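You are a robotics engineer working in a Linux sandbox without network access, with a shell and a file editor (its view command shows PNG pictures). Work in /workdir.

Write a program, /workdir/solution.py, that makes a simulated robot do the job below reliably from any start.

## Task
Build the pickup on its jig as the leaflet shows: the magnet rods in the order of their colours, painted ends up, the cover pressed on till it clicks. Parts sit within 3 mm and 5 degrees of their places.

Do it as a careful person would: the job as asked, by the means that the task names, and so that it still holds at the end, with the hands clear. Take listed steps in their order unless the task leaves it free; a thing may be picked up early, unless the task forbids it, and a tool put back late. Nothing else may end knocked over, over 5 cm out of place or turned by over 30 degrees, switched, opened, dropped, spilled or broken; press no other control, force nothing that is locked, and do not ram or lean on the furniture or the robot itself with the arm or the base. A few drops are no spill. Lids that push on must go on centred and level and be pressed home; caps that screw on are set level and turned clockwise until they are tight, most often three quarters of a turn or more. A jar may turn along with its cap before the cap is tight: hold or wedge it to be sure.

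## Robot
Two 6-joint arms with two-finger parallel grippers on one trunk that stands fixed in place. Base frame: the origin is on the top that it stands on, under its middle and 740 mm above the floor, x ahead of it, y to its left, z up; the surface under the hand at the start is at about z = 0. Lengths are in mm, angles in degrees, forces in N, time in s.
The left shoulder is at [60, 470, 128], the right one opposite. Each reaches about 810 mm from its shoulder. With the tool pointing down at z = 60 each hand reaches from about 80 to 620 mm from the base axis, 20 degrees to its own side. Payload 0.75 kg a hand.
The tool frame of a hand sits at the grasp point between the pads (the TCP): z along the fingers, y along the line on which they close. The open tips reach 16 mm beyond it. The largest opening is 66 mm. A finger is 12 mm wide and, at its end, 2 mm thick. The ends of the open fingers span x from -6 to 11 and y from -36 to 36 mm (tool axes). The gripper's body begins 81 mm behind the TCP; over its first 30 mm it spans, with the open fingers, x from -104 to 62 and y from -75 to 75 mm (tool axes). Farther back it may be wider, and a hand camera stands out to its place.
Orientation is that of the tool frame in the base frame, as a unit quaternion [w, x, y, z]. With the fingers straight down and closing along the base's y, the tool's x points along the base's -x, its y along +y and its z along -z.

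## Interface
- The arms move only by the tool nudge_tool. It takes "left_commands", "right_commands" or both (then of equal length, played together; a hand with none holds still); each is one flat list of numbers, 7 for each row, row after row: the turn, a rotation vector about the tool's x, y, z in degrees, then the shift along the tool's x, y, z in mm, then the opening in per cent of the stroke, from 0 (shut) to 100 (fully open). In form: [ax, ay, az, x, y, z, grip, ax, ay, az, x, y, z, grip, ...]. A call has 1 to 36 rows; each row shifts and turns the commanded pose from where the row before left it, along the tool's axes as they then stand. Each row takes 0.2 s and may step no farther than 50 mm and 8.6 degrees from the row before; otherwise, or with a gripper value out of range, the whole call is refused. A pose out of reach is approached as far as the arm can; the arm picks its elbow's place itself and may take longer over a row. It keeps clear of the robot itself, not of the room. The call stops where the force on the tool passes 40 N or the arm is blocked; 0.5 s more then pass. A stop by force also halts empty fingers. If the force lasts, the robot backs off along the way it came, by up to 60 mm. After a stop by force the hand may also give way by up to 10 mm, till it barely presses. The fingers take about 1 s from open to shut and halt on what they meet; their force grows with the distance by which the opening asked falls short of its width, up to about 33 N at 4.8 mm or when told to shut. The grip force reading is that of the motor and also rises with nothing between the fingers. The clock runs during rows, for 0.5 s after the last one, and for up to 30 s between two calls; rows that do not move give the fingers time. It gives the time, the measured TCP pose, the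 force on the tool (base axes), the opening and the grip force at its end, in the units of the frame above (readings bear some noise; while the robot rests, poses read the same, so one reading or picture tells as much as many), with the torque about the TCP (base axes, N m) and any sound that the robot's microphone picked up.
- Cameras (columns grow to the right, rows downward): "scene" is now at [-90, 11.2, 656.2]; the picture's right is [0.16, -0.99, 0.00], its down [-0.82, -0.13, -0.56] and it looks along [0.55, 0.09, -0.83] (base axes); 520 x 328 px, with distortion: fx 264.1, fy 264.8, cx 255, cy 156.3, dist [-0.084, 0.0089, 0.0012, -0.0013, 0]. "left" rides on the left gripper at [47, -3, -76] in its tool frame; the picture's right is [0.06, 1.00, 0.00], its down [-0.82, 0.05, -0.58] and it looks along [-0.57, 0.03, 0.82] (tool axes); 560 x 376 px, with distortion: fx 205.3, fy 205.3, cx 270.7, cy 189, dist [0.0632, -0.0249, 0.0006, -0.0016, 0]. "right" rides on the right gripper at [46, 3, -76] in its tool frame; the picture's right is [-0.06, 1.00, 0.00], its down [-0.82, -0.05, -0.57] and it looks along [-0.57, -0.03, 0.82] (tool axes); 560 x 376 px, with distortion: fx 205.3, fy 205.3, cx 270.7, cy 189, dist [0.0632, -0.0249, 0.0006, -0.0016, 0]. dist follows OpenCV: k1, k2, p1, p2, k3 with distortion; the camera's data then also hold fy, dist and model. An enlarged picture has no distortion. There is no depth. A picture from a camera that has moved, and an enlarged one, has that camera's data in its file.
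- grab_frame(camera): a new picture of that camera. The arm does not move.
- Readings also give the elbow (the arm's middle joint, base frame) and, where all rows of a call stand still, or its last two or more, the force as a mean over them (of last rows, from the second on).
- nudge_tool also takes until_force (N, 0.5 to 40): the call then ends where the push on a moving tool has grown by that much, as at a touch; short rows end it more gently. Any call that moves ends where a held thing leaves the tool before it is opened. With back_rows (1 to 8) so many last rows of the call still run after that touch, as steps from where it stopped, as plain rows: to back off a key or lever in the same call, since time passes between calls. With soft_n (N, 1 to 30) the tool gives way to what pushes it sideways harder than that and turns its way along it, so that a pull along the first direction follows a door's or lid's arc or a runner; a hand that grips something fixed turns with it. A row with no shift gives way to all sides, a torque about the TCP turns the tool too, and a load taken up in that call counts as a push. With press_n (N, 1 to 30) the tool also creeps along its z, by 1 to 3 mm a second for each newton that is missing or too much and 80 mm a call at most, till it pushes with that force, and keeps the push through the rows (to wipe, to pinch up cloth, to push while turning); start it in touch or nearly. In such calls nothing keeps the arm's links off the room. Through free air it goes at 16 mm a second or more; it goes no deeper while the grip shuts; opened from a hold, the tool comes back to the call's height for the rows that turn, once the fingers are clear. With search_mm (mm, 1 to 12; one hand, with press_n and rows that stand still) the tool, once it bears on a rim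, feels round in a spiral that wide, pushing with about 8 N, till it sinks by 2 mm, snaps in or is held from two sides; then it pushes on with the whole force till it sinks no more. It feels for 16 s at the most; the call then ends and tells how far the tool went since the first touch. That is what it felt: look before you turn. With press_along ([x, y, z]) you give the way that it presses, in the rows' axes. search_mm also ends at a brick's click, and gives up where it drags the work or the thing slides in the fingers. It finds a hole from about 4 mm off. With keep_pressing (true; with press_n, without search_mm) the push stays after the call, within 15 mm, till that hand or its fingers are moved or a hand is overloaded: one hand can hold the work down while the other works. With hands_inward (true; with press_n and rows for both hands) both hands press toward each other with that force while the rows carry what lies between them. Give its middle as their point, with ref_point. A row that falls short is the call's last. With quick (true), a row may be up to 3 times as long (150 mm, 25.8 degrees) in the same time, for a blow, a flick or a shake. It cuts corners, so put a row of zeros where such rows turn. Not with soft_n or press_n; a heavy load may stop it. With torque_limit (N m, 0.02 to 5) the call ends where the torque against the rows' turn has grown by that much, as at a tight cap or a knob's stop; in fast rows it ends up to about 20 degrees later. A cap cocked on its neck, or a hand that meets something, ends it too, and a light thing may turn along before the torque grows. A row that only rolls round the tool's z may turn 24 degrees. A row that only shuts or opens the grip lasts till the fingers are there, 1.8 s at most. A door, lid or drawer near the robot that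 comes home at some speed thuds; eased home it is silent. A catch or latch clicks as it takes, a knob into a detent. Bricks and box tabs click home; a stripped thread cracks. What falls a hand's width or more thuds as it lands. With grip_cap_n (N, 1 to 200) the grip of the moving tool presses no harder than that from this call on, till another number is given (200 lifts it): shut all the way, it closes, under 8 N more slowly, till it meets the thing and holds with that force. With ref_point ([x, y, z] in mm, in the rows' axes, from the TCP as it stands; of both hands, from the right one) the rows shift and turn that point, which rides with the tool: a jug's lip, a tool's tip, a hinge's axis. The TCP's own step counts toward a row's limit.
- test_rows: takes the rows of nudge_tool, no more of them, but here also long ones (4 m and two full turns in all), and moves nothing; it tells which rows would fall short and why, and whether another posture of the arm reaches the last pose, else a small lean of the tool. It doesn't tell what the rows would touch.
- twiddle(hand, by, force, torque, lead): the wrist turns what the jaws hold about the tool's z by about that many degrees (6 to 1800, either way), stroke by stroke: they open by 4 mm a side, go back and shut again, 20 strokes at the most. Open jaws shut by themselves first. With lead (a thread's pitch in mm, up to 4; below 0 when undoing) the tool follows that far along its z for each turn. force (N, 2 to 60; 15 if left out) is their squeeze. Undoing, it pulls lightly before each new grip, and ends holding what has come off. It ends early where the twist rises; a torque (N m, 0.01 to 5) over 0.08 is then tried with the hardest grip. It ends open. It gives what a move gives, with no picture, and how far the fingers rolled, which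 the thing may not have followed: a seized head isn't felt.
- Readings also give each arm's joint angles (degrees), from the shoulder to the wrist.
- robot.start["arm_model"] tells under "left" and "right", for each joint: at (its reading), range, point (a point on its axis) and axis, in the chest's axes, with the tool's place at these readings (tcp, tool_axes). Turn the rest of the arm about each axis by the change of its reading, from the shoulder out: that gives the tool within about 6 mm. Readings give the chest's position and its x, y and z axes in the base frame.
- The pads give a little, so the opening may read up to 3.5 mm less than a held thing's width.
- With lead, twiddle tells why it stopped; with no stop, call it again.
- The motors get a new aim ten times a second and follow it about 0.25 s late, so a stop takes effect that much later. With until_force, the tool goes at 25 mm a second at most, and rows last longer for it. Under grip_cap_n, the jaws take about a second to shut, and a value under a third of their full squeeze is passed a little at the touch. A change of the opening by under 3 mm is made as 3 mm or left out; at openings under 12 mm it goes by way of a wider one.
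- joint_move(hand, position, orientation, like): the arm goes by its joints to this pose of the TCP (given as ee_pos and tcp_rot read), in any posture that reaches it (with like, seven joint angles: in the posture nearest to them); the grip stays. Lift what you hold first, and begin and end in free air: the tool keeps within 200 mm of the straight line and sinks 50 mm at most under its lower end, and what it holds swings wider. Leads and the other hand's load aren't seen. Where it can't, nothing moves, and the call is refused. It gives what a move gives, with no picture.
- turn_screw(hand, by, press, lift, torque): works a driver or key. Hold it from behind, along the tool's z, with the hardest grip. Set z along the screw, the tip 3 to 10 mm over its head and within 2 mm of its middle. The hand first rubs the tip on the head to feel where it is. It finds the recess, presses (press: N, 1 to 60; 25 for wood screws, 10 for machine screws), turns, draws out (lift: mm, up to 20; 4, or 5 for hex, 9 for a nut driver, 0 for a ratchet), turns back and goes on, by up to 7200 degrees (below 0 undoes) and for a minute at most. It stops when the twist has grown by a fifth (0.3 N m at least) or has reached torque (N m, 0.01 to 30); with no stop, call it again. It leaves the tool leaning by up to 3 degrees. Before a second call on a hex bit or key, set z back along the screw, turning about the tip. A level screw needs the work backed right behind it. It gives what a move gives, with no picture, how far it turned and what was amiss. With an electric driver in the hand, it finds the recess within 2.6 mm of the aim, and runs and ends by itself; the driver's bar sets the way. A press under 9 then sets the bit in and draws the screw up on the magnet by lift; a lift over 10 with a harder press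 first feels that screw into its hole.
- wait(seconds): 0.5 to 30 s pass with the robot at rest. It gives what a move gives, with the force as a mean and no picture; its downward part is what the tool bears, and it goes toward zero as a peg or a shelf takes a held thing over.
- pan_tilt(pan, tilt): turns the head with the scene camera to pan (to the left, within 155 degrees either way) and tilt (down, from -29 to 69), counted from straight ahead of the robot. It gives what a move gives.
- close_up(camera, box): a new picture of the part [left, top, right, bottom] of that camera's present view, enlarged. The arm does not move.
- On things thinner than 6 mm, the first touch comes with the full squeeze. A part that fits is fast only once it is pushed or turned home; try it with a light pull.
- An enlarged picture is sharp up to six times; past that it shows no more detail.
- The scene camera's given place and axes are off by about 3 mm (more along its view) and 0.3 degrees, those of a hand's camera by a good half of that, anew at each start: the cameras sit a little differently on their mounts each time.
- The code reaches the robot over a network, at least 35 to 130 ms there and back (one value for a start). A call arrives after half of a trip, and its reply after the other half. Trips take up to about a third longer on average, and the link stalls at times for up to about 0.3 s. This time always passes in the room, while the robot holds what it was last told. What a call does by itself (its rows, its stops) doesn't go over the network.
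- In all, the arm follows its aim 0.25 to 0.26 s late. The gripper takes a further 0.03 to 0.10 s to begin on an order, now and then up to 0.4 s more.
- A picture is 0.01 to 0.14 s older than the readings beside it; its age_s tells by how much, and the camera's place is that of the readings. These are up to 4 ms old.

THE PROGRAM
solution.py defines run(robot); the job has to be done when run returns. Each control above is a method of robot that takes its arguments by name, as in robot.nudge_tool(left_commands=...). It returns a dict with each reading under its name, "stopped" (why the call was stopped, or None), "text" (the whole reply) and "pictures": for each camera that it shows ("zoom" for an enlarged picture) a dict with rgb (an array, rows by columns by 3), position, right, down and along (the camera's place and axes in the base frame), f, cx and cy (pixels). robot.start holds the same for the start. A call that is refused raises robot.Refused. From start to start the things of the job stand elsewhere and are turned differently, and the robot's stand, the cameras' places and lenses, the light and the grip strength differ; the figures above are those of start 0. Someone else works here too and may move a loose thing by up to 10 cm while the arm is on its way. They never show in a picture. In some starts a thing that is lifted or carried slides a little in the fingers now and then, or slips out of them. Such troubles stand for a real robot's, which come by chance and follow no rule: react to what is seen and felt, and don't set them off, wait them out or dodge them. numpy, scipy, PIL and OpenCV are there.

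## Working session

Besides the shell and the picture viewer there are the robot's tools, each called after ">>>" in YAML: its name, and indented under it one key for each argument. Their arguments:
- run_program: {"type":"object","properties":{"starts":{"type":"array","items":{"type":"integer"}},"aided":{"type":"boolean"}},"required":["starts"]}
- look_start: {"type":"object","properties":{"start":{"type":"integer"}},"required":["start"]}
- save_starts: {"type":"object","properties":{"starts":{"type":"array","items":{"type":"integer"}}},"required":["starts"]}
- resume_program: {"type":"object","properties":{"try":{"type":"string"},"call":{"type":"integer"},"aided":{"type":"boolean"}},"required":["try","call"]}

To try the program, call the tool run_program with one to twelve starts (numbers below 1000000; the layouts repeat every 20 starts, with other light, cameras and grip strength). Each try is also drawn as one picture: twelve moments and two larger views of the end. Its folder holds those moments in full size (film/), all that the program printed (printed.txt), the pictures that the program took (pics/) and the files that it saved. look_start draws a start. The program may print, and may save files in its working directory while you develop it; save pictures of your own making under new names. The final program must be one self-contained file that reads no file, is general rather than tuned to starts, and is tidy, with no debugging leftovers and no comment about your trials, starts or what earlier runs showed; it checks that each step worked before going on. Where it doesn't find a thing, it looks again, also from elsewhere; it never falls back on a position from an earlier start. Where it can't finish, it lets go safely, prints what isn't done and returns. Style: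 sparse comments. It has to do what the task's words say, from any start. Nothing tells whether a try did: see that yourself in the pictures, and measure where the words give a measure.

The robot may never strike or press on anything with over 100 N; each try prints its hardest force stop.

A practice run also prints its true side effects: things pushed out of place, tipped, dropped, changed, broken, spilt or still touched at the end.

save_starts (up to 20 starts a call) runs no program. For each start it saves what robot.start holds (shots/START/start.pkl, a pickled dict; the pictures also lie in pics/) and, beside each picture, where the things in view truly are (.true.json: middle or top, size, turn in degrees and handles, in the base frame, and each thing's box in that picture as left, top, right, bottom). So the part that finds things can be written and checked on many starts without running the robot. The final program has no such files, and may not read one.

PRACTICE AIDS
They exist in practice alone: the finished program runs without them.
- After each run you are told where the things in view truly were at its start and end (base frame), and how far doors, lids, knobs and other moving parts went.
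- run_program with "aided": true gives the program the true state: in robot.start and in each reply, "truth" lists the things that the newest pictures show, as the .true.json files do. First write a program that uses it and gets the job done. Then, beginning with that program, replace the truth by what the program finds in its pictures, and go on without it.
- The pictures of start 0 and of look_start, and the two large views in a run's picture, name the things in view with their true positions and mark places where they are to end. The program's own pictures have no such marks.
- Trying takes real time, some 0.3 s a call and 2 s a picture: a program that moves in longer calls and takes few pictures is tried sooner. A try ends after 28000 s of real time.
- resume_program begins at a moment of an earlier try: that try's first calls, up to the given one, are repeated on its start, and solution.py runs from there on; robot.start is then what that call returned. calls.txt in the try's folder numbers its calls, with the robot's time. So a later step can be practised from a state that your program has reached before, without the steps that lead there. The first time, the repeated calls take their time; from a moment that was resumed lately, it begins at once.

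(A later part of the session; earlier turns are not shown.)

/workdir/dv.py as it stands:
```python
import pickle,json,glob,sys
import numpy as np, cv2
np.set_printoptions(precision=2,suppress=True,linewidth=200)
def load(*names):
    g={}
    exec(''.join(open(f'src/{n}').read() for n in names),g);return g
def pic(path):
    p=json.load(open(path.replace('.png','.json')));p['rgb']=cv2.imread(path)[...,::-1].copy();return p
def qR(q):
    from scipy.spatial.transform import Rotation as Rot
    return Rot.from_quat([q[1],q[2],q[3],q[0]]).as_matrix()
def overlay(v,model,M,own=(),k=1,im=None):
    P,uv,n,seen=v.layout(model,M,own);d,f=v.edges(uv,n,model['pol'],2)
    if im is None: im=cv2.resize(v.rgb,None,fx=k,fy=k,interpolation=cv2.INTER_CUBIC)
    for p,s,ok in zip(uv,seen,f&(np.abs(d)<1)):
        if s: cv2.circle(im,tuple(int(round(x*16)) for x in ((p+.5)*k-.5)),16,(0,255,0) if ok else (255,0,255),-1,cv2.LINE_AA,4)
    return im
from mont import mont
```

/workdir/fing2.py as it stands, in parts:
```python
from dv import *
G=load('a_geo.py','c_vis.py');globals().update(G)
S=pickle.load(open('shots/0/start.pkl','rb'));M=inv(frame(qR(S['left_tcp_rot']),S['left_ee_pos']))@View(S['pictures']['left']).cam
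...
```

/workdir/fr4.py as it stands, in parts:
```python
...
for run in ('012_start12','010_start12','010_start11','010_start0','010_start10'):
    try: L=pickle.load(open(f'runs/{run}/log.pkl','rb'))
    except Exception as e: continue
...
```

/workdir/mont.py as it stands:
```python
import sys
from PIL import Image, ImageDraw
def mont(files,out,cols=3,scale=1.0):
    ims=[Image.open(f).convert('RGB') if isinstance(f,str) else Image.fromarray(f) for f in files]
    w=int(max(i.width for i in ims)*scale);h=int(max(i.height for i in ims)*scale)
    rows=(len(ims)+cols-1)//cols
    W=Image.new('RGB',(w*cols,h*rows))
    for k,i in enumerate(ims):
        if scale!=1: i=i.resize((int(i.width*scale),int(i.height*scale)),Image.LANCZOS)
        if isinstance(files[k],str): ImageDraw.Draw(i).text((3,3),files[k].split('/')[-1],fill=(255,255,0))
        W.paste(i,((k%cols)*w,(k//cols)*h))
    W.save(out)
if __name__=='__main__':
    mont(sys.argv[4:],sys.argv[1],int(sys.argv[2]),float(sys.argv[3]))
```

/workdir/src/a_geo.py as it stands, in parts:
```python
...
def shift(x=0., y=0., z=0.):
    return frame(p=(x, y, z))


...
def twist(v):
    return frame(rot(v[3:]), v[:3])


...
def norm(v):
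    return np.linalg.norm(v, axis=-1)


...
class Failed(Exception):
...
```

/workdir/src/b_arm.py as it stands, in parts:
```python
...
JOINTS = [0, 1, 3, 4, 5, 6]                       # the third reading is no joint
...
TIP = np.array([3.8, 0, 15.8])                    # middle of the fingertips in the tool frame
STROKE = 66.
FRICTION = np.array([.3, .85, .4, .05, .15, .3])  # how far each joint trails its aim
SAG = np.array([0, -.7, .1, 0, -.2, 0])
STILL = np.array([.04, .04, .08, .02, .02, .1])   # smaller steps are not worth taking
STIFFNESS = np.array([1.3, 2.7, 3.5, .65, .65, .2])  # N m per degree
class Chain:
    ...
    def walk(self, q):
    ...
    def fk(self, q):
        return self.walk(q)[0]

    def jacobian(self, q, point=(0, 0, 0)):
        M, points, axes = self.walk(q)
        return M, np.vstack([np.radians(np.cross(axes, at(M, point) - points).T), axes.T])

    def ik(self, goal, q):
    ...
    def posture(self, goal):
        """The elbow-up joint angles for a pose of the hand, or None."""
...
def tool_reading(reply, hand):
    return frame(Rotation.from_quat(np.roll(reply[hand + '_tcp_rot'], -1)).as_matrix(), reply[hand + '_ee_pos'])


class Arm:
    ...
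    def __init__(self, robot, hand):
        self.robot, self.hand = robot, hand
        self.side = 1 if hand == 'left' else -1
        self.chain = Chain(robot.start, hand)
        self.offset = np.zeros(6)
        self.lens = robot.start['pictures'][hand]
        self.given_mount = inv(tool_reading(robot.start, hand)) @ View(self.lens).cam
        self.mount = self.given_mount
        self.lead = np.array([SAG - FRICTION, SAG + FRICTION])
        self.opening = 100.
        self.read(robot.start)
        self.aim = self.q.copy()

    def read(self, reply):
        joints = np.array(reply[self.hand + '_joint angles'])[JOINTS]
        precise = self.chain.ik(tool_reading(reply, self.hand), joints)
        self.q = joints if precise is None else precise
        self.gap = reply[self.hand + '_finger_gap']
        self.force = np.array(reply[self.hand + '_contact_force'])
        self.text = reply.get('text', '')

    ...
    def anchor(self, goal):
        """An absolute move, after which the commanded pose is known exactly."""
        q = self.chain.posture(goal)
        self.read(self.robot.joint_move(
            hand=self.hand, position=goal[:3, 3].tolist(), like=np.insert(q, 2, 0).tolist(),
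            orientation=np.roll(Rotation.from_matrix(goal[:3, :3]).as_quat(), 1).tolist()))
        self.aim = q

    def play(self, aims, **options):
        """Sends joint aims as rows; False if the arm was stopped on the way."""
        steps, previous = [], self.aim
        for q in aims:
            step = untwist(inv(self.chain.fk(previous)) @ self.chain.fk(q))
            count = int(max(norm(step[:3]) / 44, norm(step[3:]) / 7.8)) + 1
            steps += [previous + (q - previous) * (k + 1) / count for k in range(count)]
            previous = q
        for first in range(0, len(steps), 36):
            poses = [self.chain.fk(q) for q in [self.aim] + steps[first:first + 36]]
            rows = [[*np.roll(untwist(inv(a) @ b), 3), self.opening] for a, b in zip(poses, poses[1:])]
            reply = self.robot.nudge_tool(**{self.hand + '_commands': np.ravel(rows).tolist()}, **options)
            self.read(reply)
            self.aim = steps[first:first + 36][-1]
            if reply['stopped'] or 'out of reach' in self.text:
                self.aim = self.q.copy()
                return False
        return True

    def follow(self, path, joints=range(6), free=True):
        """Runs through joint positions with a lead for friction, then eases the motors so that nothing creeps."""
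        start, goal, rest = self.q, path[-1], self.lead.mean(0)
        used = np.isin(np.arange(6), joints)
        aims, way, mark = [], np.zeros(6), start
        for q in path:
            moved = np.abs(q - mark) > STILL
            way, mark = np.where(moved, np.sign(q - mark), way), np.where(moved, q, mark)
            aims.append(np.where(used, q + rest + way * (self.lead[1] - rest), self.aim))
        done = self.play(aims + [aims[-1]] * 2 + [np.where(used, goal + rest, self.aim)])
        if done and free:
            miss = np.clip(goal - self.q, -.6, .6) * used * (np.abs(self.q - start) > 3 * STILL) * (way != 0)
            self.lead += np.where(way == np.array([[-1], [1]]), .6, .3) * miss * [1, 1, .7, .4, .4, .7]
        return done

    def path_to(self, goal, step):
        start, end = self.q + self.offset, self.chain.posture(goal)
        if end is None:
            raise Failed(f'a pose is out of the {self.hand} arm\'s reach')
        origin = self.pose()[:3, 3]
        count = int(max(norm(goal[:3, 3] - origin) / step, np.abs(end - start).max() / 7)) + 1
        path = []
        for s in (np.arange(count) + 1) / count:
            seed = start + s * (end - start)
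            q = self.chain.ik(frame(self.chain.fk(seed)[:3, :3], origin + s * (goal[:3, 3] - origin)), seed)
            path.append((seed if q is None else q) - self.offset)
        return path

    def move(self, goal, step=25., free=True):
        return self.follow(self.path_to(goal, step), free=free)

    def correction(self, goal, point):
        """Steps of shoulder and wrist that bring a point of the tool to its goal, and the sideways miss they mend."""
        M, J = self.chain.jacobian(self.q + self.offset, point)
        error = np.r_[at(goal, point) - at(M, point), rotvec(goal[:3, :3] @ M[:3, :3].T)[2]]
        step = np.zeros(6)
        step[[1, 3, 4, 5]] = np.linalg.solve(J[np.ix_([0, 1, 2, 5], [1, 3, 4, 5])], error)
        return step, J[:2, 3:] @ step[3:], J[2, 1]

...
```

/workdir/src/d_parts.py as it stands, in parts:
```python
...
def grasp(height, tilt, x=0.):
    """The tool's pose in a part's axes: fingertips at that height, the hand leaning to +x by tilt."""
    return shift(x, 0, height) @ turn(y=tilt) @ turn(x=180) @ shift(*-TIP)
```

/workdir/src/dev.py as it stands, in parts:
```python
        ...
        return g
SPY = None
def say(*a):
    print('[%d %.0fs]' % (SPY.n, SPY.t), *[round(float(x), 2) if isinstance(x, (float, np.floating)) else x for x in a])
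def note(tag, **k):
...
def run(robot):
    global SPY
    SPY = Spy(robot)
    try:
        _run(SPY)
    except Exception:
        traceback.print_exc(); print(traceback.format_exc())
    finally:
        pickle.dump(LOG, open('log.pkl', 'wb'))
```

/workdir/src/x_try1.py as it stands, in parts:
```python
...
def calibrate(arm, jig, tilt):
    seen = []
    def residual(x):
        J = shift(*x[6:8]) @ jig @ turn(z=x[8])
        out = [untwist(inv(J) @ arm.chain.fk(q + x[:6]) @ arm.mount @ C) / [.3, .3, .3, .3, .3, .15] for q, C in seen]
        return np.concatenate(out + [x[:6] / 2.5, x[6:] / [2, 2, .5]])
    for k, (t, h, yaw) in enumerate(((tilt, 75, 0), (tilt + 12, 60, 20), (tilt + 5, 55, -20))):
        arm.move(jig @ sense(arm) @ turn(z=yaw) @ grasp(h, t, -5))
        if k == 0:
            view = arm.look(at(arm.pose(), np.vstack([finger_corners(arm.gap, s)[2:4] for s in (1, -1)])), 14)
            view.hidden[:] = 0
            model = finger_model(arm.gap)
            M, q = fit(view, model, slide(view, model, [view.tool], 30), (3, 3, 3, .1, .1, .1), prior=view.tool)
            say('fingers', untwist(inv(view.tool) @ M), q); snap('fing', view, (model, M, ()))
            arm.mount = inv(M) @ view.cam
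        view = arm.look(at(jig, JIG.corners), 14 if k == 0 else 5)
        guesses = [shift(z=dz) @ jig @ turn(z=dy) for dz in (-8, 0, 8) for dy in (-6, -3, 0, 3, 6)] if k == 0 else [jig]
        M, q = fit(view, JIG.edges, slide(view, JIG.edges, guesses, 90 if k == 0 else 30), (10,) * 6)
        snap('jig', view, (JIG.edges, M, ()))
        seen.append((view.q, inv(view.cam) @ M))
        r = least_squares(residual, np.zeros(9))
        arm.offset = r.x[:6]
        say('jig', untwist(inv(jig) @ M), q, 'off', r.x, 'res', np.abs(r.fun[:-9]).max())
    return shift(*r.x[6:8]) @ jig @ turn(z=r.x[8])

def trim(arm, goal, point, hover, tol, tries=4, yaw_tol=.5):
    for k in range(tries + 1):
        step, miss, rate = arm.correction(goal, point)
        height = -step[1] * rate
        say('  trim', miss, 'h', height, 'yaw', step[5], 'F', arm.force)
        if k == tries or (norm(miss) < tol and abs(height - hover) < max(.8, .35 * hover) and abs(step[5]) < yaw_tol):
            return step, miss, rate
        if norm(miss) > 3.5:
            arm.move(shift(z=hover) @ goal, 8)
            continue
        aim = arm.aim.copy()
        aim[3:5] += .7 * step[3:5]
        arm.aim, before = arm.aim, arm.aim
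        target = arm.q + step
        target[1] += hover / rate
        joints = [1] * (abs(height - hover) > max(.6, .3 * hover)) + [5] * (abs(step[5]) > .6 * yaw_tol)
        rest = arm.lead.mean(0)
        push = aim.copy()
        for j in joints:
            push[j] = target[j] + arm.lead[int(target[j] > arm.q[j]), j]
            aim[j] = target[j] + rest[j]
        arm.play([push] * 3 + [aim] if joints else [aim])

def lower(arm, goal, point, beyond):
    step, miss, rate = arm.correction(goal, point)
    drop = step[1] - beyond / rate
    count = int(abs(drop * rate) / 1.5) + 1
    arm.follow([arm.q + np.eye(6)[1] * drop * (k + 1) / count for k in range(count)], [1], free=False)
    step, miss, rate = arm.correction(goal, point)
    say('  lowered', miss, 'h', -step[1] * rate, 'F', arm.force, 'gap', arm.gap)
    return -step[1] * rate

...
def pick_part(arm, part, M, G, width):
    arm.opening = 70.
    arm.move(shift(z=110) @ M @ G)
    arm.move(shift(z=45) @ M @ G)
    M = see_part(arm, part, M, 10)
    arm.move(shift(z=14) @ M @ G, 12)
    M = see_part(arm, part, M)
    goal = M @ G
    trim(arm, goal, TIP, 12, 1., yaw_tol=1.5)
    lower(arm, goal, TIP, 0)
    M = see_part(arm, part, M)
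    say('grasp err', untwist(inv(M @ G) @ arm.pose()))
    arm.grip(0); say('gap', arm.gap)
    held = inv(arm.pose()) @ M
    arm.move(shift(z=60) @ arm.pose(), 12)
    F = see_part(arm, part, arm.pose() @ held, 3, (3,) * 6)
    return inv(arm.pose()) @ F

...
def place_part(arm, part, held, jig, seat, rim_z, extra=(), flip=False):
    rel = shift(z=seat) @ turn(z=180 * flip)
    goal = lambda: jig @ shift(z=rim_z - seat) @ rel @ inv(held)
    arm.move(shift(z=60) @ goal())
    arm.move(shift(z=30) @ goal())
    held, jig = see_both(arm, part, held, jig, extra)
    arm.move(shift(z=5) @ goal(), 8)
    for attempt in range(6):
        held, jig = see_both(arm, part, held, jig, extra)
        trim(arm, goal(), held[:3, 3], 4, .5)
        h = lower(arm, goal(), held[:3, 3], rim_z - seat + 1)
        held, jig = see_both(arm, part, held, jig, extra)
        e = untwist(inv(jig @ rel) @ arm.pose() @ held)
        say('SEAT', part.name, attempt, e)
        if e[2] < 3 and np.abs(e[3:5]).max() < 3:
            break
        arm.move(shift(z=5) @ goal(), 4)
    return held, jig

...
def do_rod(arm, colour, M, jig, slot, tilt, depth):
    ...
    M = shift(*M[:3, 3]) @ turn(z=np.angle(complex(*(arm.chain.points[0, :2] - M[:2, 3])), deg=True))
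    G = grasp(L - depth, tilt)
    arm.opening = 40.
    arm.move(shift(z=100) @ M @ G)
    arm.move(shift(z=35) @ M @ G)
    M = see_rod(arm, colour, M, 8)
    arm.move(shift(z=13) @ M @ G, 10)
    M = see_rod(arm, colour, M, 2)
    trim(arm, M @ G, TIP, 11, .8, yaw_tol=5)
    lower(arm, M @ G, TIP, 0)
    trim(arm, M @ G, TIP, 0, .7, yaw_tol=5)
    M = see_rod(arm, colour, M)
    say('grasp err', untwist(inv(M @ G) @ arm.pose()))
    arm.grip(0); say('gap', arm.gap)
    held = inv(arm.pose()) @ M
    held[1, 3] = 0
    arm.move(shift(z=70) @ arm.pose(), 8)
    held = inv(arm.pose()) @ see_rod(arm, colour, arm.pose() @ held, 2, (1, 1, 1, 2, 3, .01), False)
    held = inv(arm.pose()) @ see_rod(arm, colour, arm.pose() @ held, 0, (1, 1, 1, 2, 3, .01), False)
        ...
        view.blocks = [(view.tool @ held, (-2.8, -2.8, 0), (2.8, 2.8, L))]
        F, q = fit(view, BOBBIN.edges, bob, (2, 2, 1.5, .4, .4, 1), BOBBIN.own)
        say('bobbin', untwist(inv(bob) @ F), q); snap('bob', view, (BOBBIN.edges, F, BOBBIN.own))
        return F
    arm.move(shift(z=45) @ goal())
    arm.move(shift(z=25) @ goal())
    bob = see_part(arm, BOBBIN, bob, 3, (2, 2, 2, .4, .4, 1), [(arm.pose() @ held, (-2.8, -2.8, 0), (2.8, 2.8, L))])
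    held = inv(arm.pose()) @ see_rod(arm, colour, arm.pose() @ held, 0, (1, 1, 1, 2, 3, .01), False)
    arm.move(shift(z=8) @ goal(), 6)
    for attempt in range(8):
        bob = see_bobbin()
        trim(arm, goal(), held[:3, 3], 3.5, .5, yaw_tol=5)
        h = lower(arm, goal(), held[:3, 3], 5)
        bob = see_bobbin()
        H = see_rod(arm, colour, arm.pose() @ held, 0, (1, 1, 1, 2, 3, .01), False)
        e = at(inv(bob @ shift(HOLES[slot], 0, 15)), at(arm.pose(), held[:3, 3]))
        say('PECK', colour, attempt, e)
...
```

```bash
cd /workdir && python3 mont.py pics/m.png 4 .85 runs/013_start12/o*.jpg && cat > lag.py <<'E'
from dv import *
G=load('a_geo.py','b_arm.py','c_vis.py');globals().update(G)
def replay(run):
    L=pickle.load(open(f'runs/{run}/log.pkl','rb'));s=int(run.split('start')[1])
    S=pickle.load(open(f'shots/{s%20}/start.pkl','rb'));C={h:Chain(S,h) for h in ('left','right')};cmd={};prev={};out=[]
    for e in L:
        if e['kind']!='call':continue
        r=e['reply']
        for h in C:
            if h+'_ee_pos' not in r: continue
            j=np.array(r[h+'_joint angles'])[JOINTS];q=C[h].ik(tool_reading(r,h),j);q=j if q is None else q
            if e['name']=='joint_move' and e['args']['hand']==h: cmd[h]=np.array(e['args']['like'])[JOINTS]
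            if e['name']=='nudge_tool' and h+'_commands' in e['args']:
                aims=[]
                for row in np.reshape(e['args'][h+'_commands'],(-1,7)):
                    cmd[h]=C[h].ik(C[h].fk(cmd[h])@twist(np.roll(row[:6],3)),cmd[h]);aims.append(cmd[h])
                out.append(dict(n=e['n'],h=h,aims=np.array(aims),q=q,q0=prev[h],F=np.array(r[h+'_contact_force']),C=C[h]))
                if r['stopped']: cmd[h]=q
            prev[h]=q
    return out
if __name__=='__main__':
  for run in sys.argv[1:]:
    for o in replay(run):
        if len(o['aims'])>1: print(o['n'],o['h'][0],'q',o['q'][1:3].round(),'dq',(o['q']-o['q0']).round(1),'lead-q',o['aims'][-2]-o['q'],'rest-q',(o['aims'][-1]-o['q'])[1:3])
E
python3 lag.py 013_start12 013_start16
```

```text
5 r q [18. 88.] dq [ 26.4  27.5 -11.7   3.2 -27.5 -20.4] lead-q [ 0.18 -0.26 -1.5   0.14  0.28 -0.23] rest-q [-1.11 -1.1 ]
8 r q [14. 98.] dq [ -4.6  -4.5  10.2  15.7 -11.9 -31.9] lead-q [-0.32 -1.56 -0.26  0.09 -0.13 -0.36] rest-q [-0.77 -0.72]
10 r q [16. 95.] dq [  6.4   1.8  -3.  -21.4   1.5  57. ] lead-q [ 0.38 -0.42 -1.06 -0.2  -0.13  0.48] rest-q [-1.19 -0.66]
12 r q [-12. 100.] dq [-27.7 -27.4   4.8   2.8  38.3  -4. ] lead-q [-0.39 -0.83 -1.1   0.01  0.02 -0.15] rest-q [-0.11 -0.66]
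13 l q [22. 82.] dq [ 26.2  31.4 -17.7   3.2 -25.2 -19.9] lead-q [ 0.41 -0.35 -1.43  0.18 -0.02 -0.02] rest-q [-1.2  -1.03]
16 l q [15. 95.] dq [  3.5  -6.6  13.6 -10.3 -20.1  26.2] lead-q [ 0.24 -1.79  0.11  0.01 -0.58  0.19] rest-q [-1.02 -0.35]
18 l q [21. 86.] dq [ -4.9   5.7  -9.1  15.6  13.3 -51.5] lead-q [-0.23 -0.48 -0.95  0.32  0.17 -0.46] rest-q [-1.27 -0.52]
20 l q [-11.  99.] dq [-23.6 -32.3  12.6 -11.5  31.6  46.1] lead-q [-0.31 -1.02 -1.11 -0.07  0.32  0.14] rest-q [-0.28 -0.64]
21 l q [-12. 121.] dq [ 26.6  -1.1  21.5   3.3 -30.9 -19.9] lead-q [ 0.03 -0.39  0.31  0.28 -0.54 -0.53] rest-q [-1.05 -0.2 ]
22 l q [ -7. 129.] dq [ -0.3   5.4   8.3   0.9 -14.   -1.7] lead-q [-0.34 -0.21 -0.01  0.07 -0.17 -0.02] rest-q [-0.84 -0.54]
24 l q [ -3. 132.] dq [-0.   3.9  3.   0.6 -6.8 -0.9] lead-q [-0.06  0.07 -0.29  0.3  -0.23 -0.49] rest-q [-0.57 -0.8 ]
26 l q [ -2. 132.] dq [ 0.1  0.5 -0.1  0.6 -0.5 -0.8] lead-q [-0.17 -0.14 -1.12 -0.07  0.04 -0.1 ] rest-q [-0.82 -0.65]
27 l q [ -3. 132.] dq [-0.1 -0.4 -0.1 -0.5  0.2  0.3] lead-q [-0.36 -1.1  -0.98  0.24  0.22  0.19] rest-q [-0.43 -0.51]
28 l q [ -2. 132.] dq [ 0.1  0.5  0.1  0.3 -0.1 -0.1] lead-q [-0.17 -0.15 -0.64  0.15  0.32 -0.02] rest-q [-0.77 -0.64]
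29 l q [ -2. 131.] dq [-0.1 -0.2 -0.3  0.2  0.1 -0.3] lead-q [-0.32 -1.22 -0.79 -0.15  0.3   0.32] rest-q [-0.63 -0.32]
30 l q [  0. 131.] dq [ 0.1  2.7  0.1 -0.4  0.   0.4] lead-q [-0.18 -0.27 -0.43  0.27  0.1  -0.06] rest-q [-0.85 -0.43]
32 l q [  0. 131.] dq [-0.   0.  -0.   0.1 -0.1  0.1] lead-q [-0.14 -0.89 -0.4   0.13  0.17 -0.16] rest-q [-0.89 -0.4 ]
33 l q [ -8. 126.] dq [-0.  -8.  -5.1 -1.1 13.1  1.5] lead-q [ 0.19 -0.67 -1.29  0.11 -0.04  0.2 ] rest-q [-0.09 -0.85]
35 l q [23. 81.] dq [ -0.2  30.6 -45.3  -1.3  16.    1.6] lead-q [-0.23 -0.57 -1.2   0.01  0.13  0.15] rest-q [-1.07 -0.72]
36 l q [24. 84.] dq [ 0.2  1.5  3.1 -0.1 -5.2 -0.3] lead-q [ 0.08 -0.75 -0.01  0.33 -0.03 -0.25] rest-q [-1.16 -0.51]
38 l q [26. 86.] dq [-0.   1.3  2.1 -0.1 -3.1  0.1] lead-q [ 0.19 -0.56 -0.07  0.24 -0.45 -0.13] rest-q [-0.9  -0.58]
5 r q [21. 83.] dq [ 19.3  30.2 -16.3   4.8 -25.3 -27.2] lead-q [ 0.32 -0.12 -1.42 -0.01 -0.19 -0.2 ] rest-q [-0.97 -1.02]
8 r q [19. 92.] dq [ -4.1  -2.4   9.1  14.1 -12.7 -31.9] lead-q [-0.36 -1.7  -0.17  0.45 -0.17 -0.38] rest-q [-0.89 -0.64]
10 r q [19. 91.] dq [  7.2   0.1  -1.5 -21.1  -0.9  57.8] lead-q [ 0.31 -1.72 -0.12 -0.17 -0.04  0.39] rest-q [-0.9  -0.52]
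12 r q [-10.  99.] dq [-21.3 -29.2   8.6  -0.5  37.2   3.5] lead-q [-0.14 -1.09 -1.19  0.03  0.24 -0.11] rest-q [-0.27 -0.81]
13 l q [25. 77.] dq [ 20.6  34.4 -22.6   4.4 -23.1 -25.8] lead-q [ 0.18 -0.35 -1.21  0.19 -0.   -0.24] rest-q [-1.2  -0.81]
16 l q [18. 92.] dq [  2.5  -6.6  15.3  -8.3 -21.5  23.9] lead-q [ 0.41 -1.81  0.   -0.49 -0.43  0.73] rest-q [-1.03 -0.46]
18 l q [25. 82.] dq [ -4.4   6.2 -10.3  13.2  16.1 -49.7] lead-q [-0.23 -0.3  -1.11  0.08 -0.21 -0.25] rest-q [-1.09 -0.69]
20 l q [-11.  99.] dq [-17.7 -35.3  17.6 -13.1  28.2  52.4] lead-q [-0.37 -1.12 -0.95  0.02  0.13  0.08] rest-q [-0.35 -0.47]
21 l q [ -9. 118.] dq [ 16.9   1.9  19.    5.6 -30.8 -30.7] lead-q [ 0.24 -0.28 -0.15  0.15 -0.12 -0.36] rest-q [-0.96 -0.64]
22 l q [ -3. 126.] dq [ -0.1   5.3   7.3   0.8 -13.   -1.5] lead-q [-0.3  -0.15  0.07  0.43 -0.26 -0.59] rest-q [-0.8  -0.39]
24 l q [  1. 128.] dq [ 0.3  4.5  2.4  1.5 -6.8 -1.4] lead-q [ 0.19 -0.42  0.05 -0.07 -0.02 -0.1 ] rest-q [-1.08 -0.42]
26 l q [  1. 128.] dq [-0.2 -0.2  0.1  0.2 -0.6  0. ] lead-q [-0.34 -1.42  0.24 -0.14 -0.    0.38] rest-q [-0.8  -0.23]
```

View /workdir/pics/m.png

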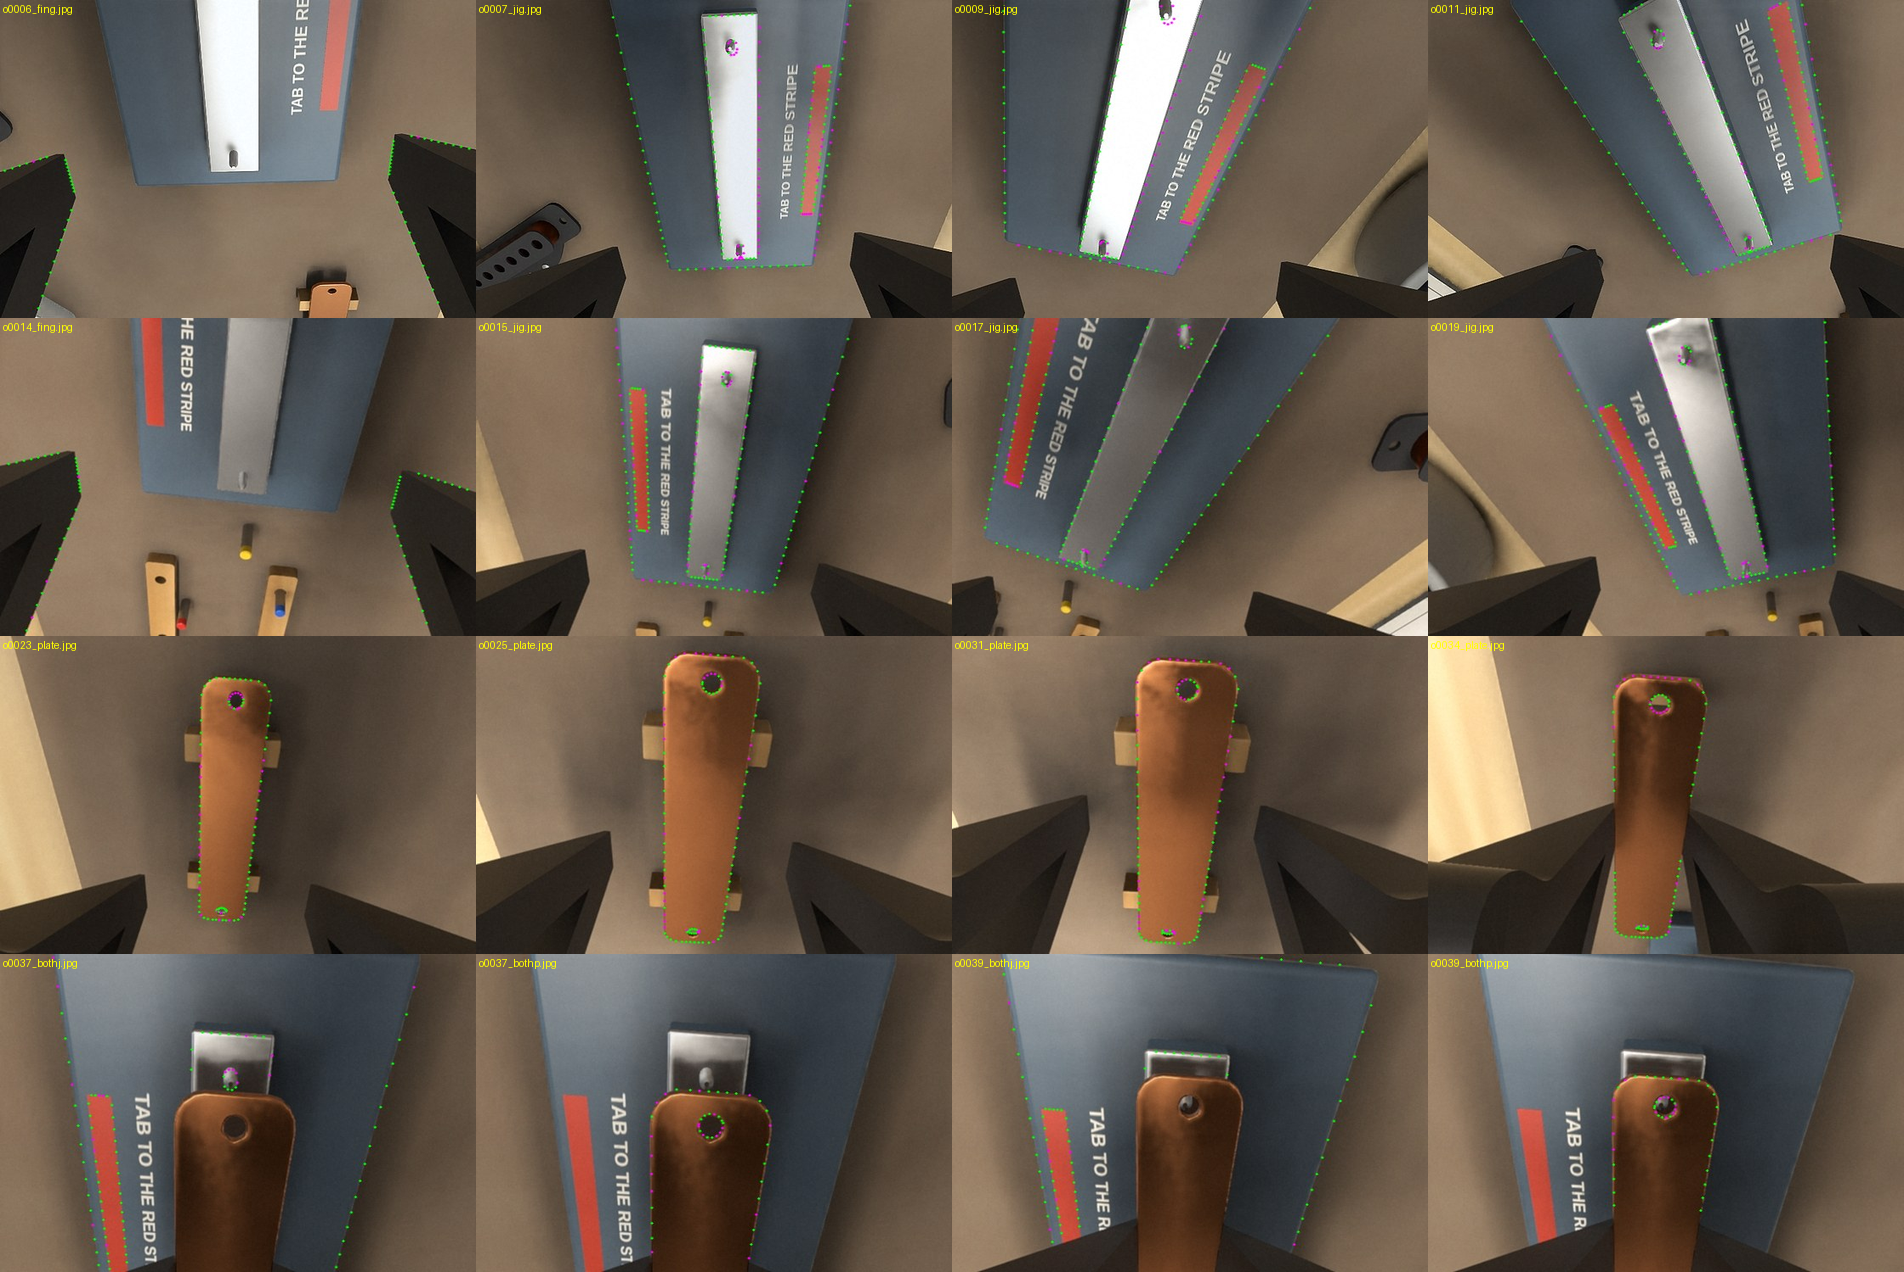

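```bash
cd /workdir && python3 - <<'E'
import re
p='src/b_arm.py';s=open(p).read()
s=s.replace('''FRICTION = np.array([.3, .85, .4, .05, .15, .3])  # how far each joint trails its aim
SAG = np.array([0, -.7, .1, 0, -.2, 0])
''','''LEAD = np.array([[-.3, -.3, -1.2, 0, -.2, -.3],    # aim less position of a joint that runs backward
                 [.3, -.3, -.05, .1, .1, .35]])    # and forward
''')
s=s.replace("        self.lead = np.array([SAG - FRICTION, SAG + FRICTION])\n","        self.learned = np.zeros((2, 6))\n")
a=s.index('    def follow(');b=s.index('    def path_to')
s=s[:a]+'''    def lead(self, q):
        points = self.chain.walk(q)[1]
        lead = LEAD + self.learned
        lead[0, 1] -= norm(points[[2, 4], :2] - points[0, :2]) @ [.002, .0027]   # the shoulder's friction grows with its load
        return lead

    def follow(self, path, joints=range(6), rest=None, free=True):
        """Runs joints along a path with a lead for friction, then eases their motors so that nothing creeps."""
        start, used = self.q, np.isin(np.arange(6), joints)
        rest = self.aim if rest is None else rest
        aims, way, mark = [], np.zeros(6), start
        for q in path:
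            moved = np.abs(q - mark) > STILL
            way, mark = np.where(moved, np.sign(q - mark), way), np.where(moved, q, mark)
            lead = self.lead(q)
            aims.append(np.where(used, q + lead.mean(0) + way * (lead[1] - lead[0]) / 2, rest))
        done = self.play(aims + [aims[-1]] * 2 + [np.where(used, path[-1] + lead.mean(0), rest)])
        if done and free:
            miss = np.clip(path[-1] - self.q, -.6, .6) * used * (np.abs(self.q - start) > 3 * STILL) * (way != 0)
            self.learned += np.where(way == np.array([[-1], [1]]), 1, .4) * miss * [.4, .5, .35, .2, .2, .4]
        return done

'''+s[b:]
s=s.replace('''    def correction(''','''    def above(self, goal, point, height):
        """The pose from which the shoulder alone lowers a point of the tool by that height to the goal."""
        q = self.chain.posture(goal)
        if q is None:
            raise Failed(f'a pose is out of the {self.hand} arm\\'s reach')
        return self.chain.fk(q + np.eye(6)[1] * height / self.chain.jacobian(q, point)[1][2, 1])

    def correction(''')
open(p,'w').write(s)
p='src/x_try1.py';s=open(p).read()
a=s.index('        if norm(miss) > 3.5');b=s.index('def lower')
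s=s[:a]+'''        if norm(miss) > 3.5:
            arm.move(arm.above(goal, point, hover), 8)
            continue
        rest = arm.aim + .7 * step * [0, 0, 0, 1, 1, 0]
        target = arm.q + step + np.eye(6)[1] * hover / rate
        joints = [j for j, off in ((1, abs(height - hover) > max(.6, .3 * hover)), (5, abs(step[5]) > .6 * yaw_tol)) if off]
        if joints:
            arm.follow([target], joints, rest)
        else:
            arm.play([rest])

'''+s[b:]
s=s.replace('''    trim(arm, goal, TIP, 12, 1., yaw_tol=1.5)
    lower(arm, goal, TIP, 0)
''','''    arm.move(goal, 4)
    trim(arm, goal, TIP, 0, 1., yaw_tol=1.5)
''')
s=s.replace('''    trim(arm, M @ G, TIP, 11, .8, yaw_tol=5)
    lower(arm, M @ G, TIP, 0)
''','''    arm.move(M @ G, 4)
''')
s=s.replace("arm.move(shift(z=5) @ goal(), 8)","arm.move(arm.above(goal(), held[:3, 3], 4.5), 8)").replace("arm.move(shift(z=5) @ goal(), 4)","arm.move(arm.above(goal(), held[:3, 3], 4.5), 4)")
s=s.replace("arm.move(shift(z=8) @ goal(), 6)","arm.move(arm.above(goal(), held[:3, 3], 4.5), 6)")
s=s.replace("((tilt, 75, 0), (tilt + 12, 60, 20), (tilt + 5, 55, -20))","((tilt - 4, 70, 0), (tilt + 8, 55, 20), (tilt + 2, 50, -20))").replace("grasp(h, t, -5)","grasp(h, t, 8 + t)")
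open(p,'w').write(s)
p='src/dev.py';s=open(p).read()
s=s.replace("for x in a])","for x in a], file=OUT, flush=True)").replace("SPY = None","SPY = OUT = None").replace("    global SPY\n","    global SPY, OUT\n    OUT = open('say.txt', 'w')\n").replace("traceback.print_exc(); print(traceback.format_exc())","say(traceback.format_exc()); print(traceback.format_exc()[-300:])")
open(p,'w').write(s)
E
cat src/a_geo.py src/b_arm.py src/c_vis.py src/d_parts.py src/x_try1.py src/dev.py > solution.py && python3 -c "import solution"
```

```text
(no output)
```

>>> run_program:
  starts: [12,16]
  aided: true

```text
start 12: the program ran to its end; ended at 236 s after 203 calls; force stops 0; side effects: none; picture: runs/014_start12/film.png
truly, at the start (base frame, mm): copper base plate middle [130.0, 160.0, 19.0], turned -90.0 degrees; wound bobbin middle [301.0, 49.0, 17.0], turned -152.0 degrees; short magnet rod middle [250.0, -232.0, 18.0], turned -71.0 degrees; medium magnet rod middle [180.0, -95.0, 19.0], turned 110.0 degrees; long magnet rod middle [200.0, -130.0, 20.0], turned -90.0 degrees; white pickup cover middle [295.0, 131.0, 16.0], turned 127.0 degrees; pickup leaflet middle [464.0, -2.0, 133.0], turned -89.0 degrees; pickup jig middle [175.0, -10.0, 26.0], turned -90.0 degrees; brown parts board middle [195.0, -10.0, 9.0], turned -90.0 degrees
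truly, at the end (base frame, mm): copper base plate middle [175.0, -10.0, 36.0], turned -90.0 degrees; wound bobbin middle [170.0, -10.0, 45.0], turned -90.0 degrees; short magnet rod middle [175.0, 16.0, 46.0], turned -27.0 degrees; medium magnet rod middle [175.0, 5.0, 47.0], turned 113.0 degrees; long magnet rod middle [174.0, -11.0, 63.0], turned -68.0 degrees; white pickup cover middle [295.0, 131.0, 16.0], turned 127.0 degrees; pickup jig middle [175.0, -10.0, 26.0], turned -90.0 degrees; brown parts board middle [195.0, -10.0, 9.0], turned -90.0 degrees; pickup leaflet middle [464.0, -2.0, 133.0], turned -89.0 degrees

start 16: the program ran to its end; ended at 55 s after 41 calls; force stops 0; side effects: none; picture: runs/014_start16/film.png
truly, at the start (base frame, mm): copper base plate middle [180.0, 160.0, 19.0], turned -90.0 degrees; wound bobbin middle [320.0, 1.0, 17.0], turned 94.0 degrees; short magnet rod middle [322.0, -77.0, 18.0], turned 125.0 degrees; long magnet rod middle [190.0, -226.0, 20.0], turned -90.0 degrees; long magnet rod middle [250.0, -130.0, 20.0], turned -90.0 degrees; short magnet rod middle [205.0, -120.0, 18.0], turned 11.0 degrees; white pickup cover middle [341.0, 213.0, 16.0], turned -124.0 degrees; pickup jig middle [225.0, -10.0, 26.0], turned -90.0 degrees; pickup leaflet middle [497.0, -39.0, 133.0], turned -92.0 degrees; brown parts board middle [245.0, -10.0, 9.0], turned -90.0 degrees
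truly, at the end (base frame, mm): copper base plate middle [225.0, -10.0, 36.0], turned -90.0 degrees; wound bobbin middle [320.0, 1.0, 17.0], turned 94.0 degrees; short magnet rod middle [322.0, -77.0, 18.0], turned 125.0 degrees; medium magnet rod middle [155.0, -84.0, 19.0], turned 0.0 degrees; long magnet rod middle [250.0, -130.0, 20.0], turned -90.0 degrees; short magnet rod middle [205.0, -120.0, 18.0], turned 11.0 degrees; medium magnet rod middle [131.0, -216.0, 19.0], turned -110.0 degrees; white pickup cover middle [341.0, 213.0, 16.0], turned -124.0 degrees; pickup jig middle [225.0, -10.0, 26.0], turned -90.0 degrees; brown parts board middle [245.0, -10.0, 9.0], turned -90.0 degrees; pickup leaflet middle [497.0, -39.0, 133.0], turned -92.0 degrees
n.py", line 228, in move
    return self.follow(self.path_to(goal, step), free=free)
                       ~~~~~~~~~~~~^^^^^^^^^^^^
  File "solution.py", line 217, in path_to
    raise Failed(f'a pose is out of the {self.hand} arm\'s reach')
<run_path>.Failed: a pose is out of the left arm's reach
```

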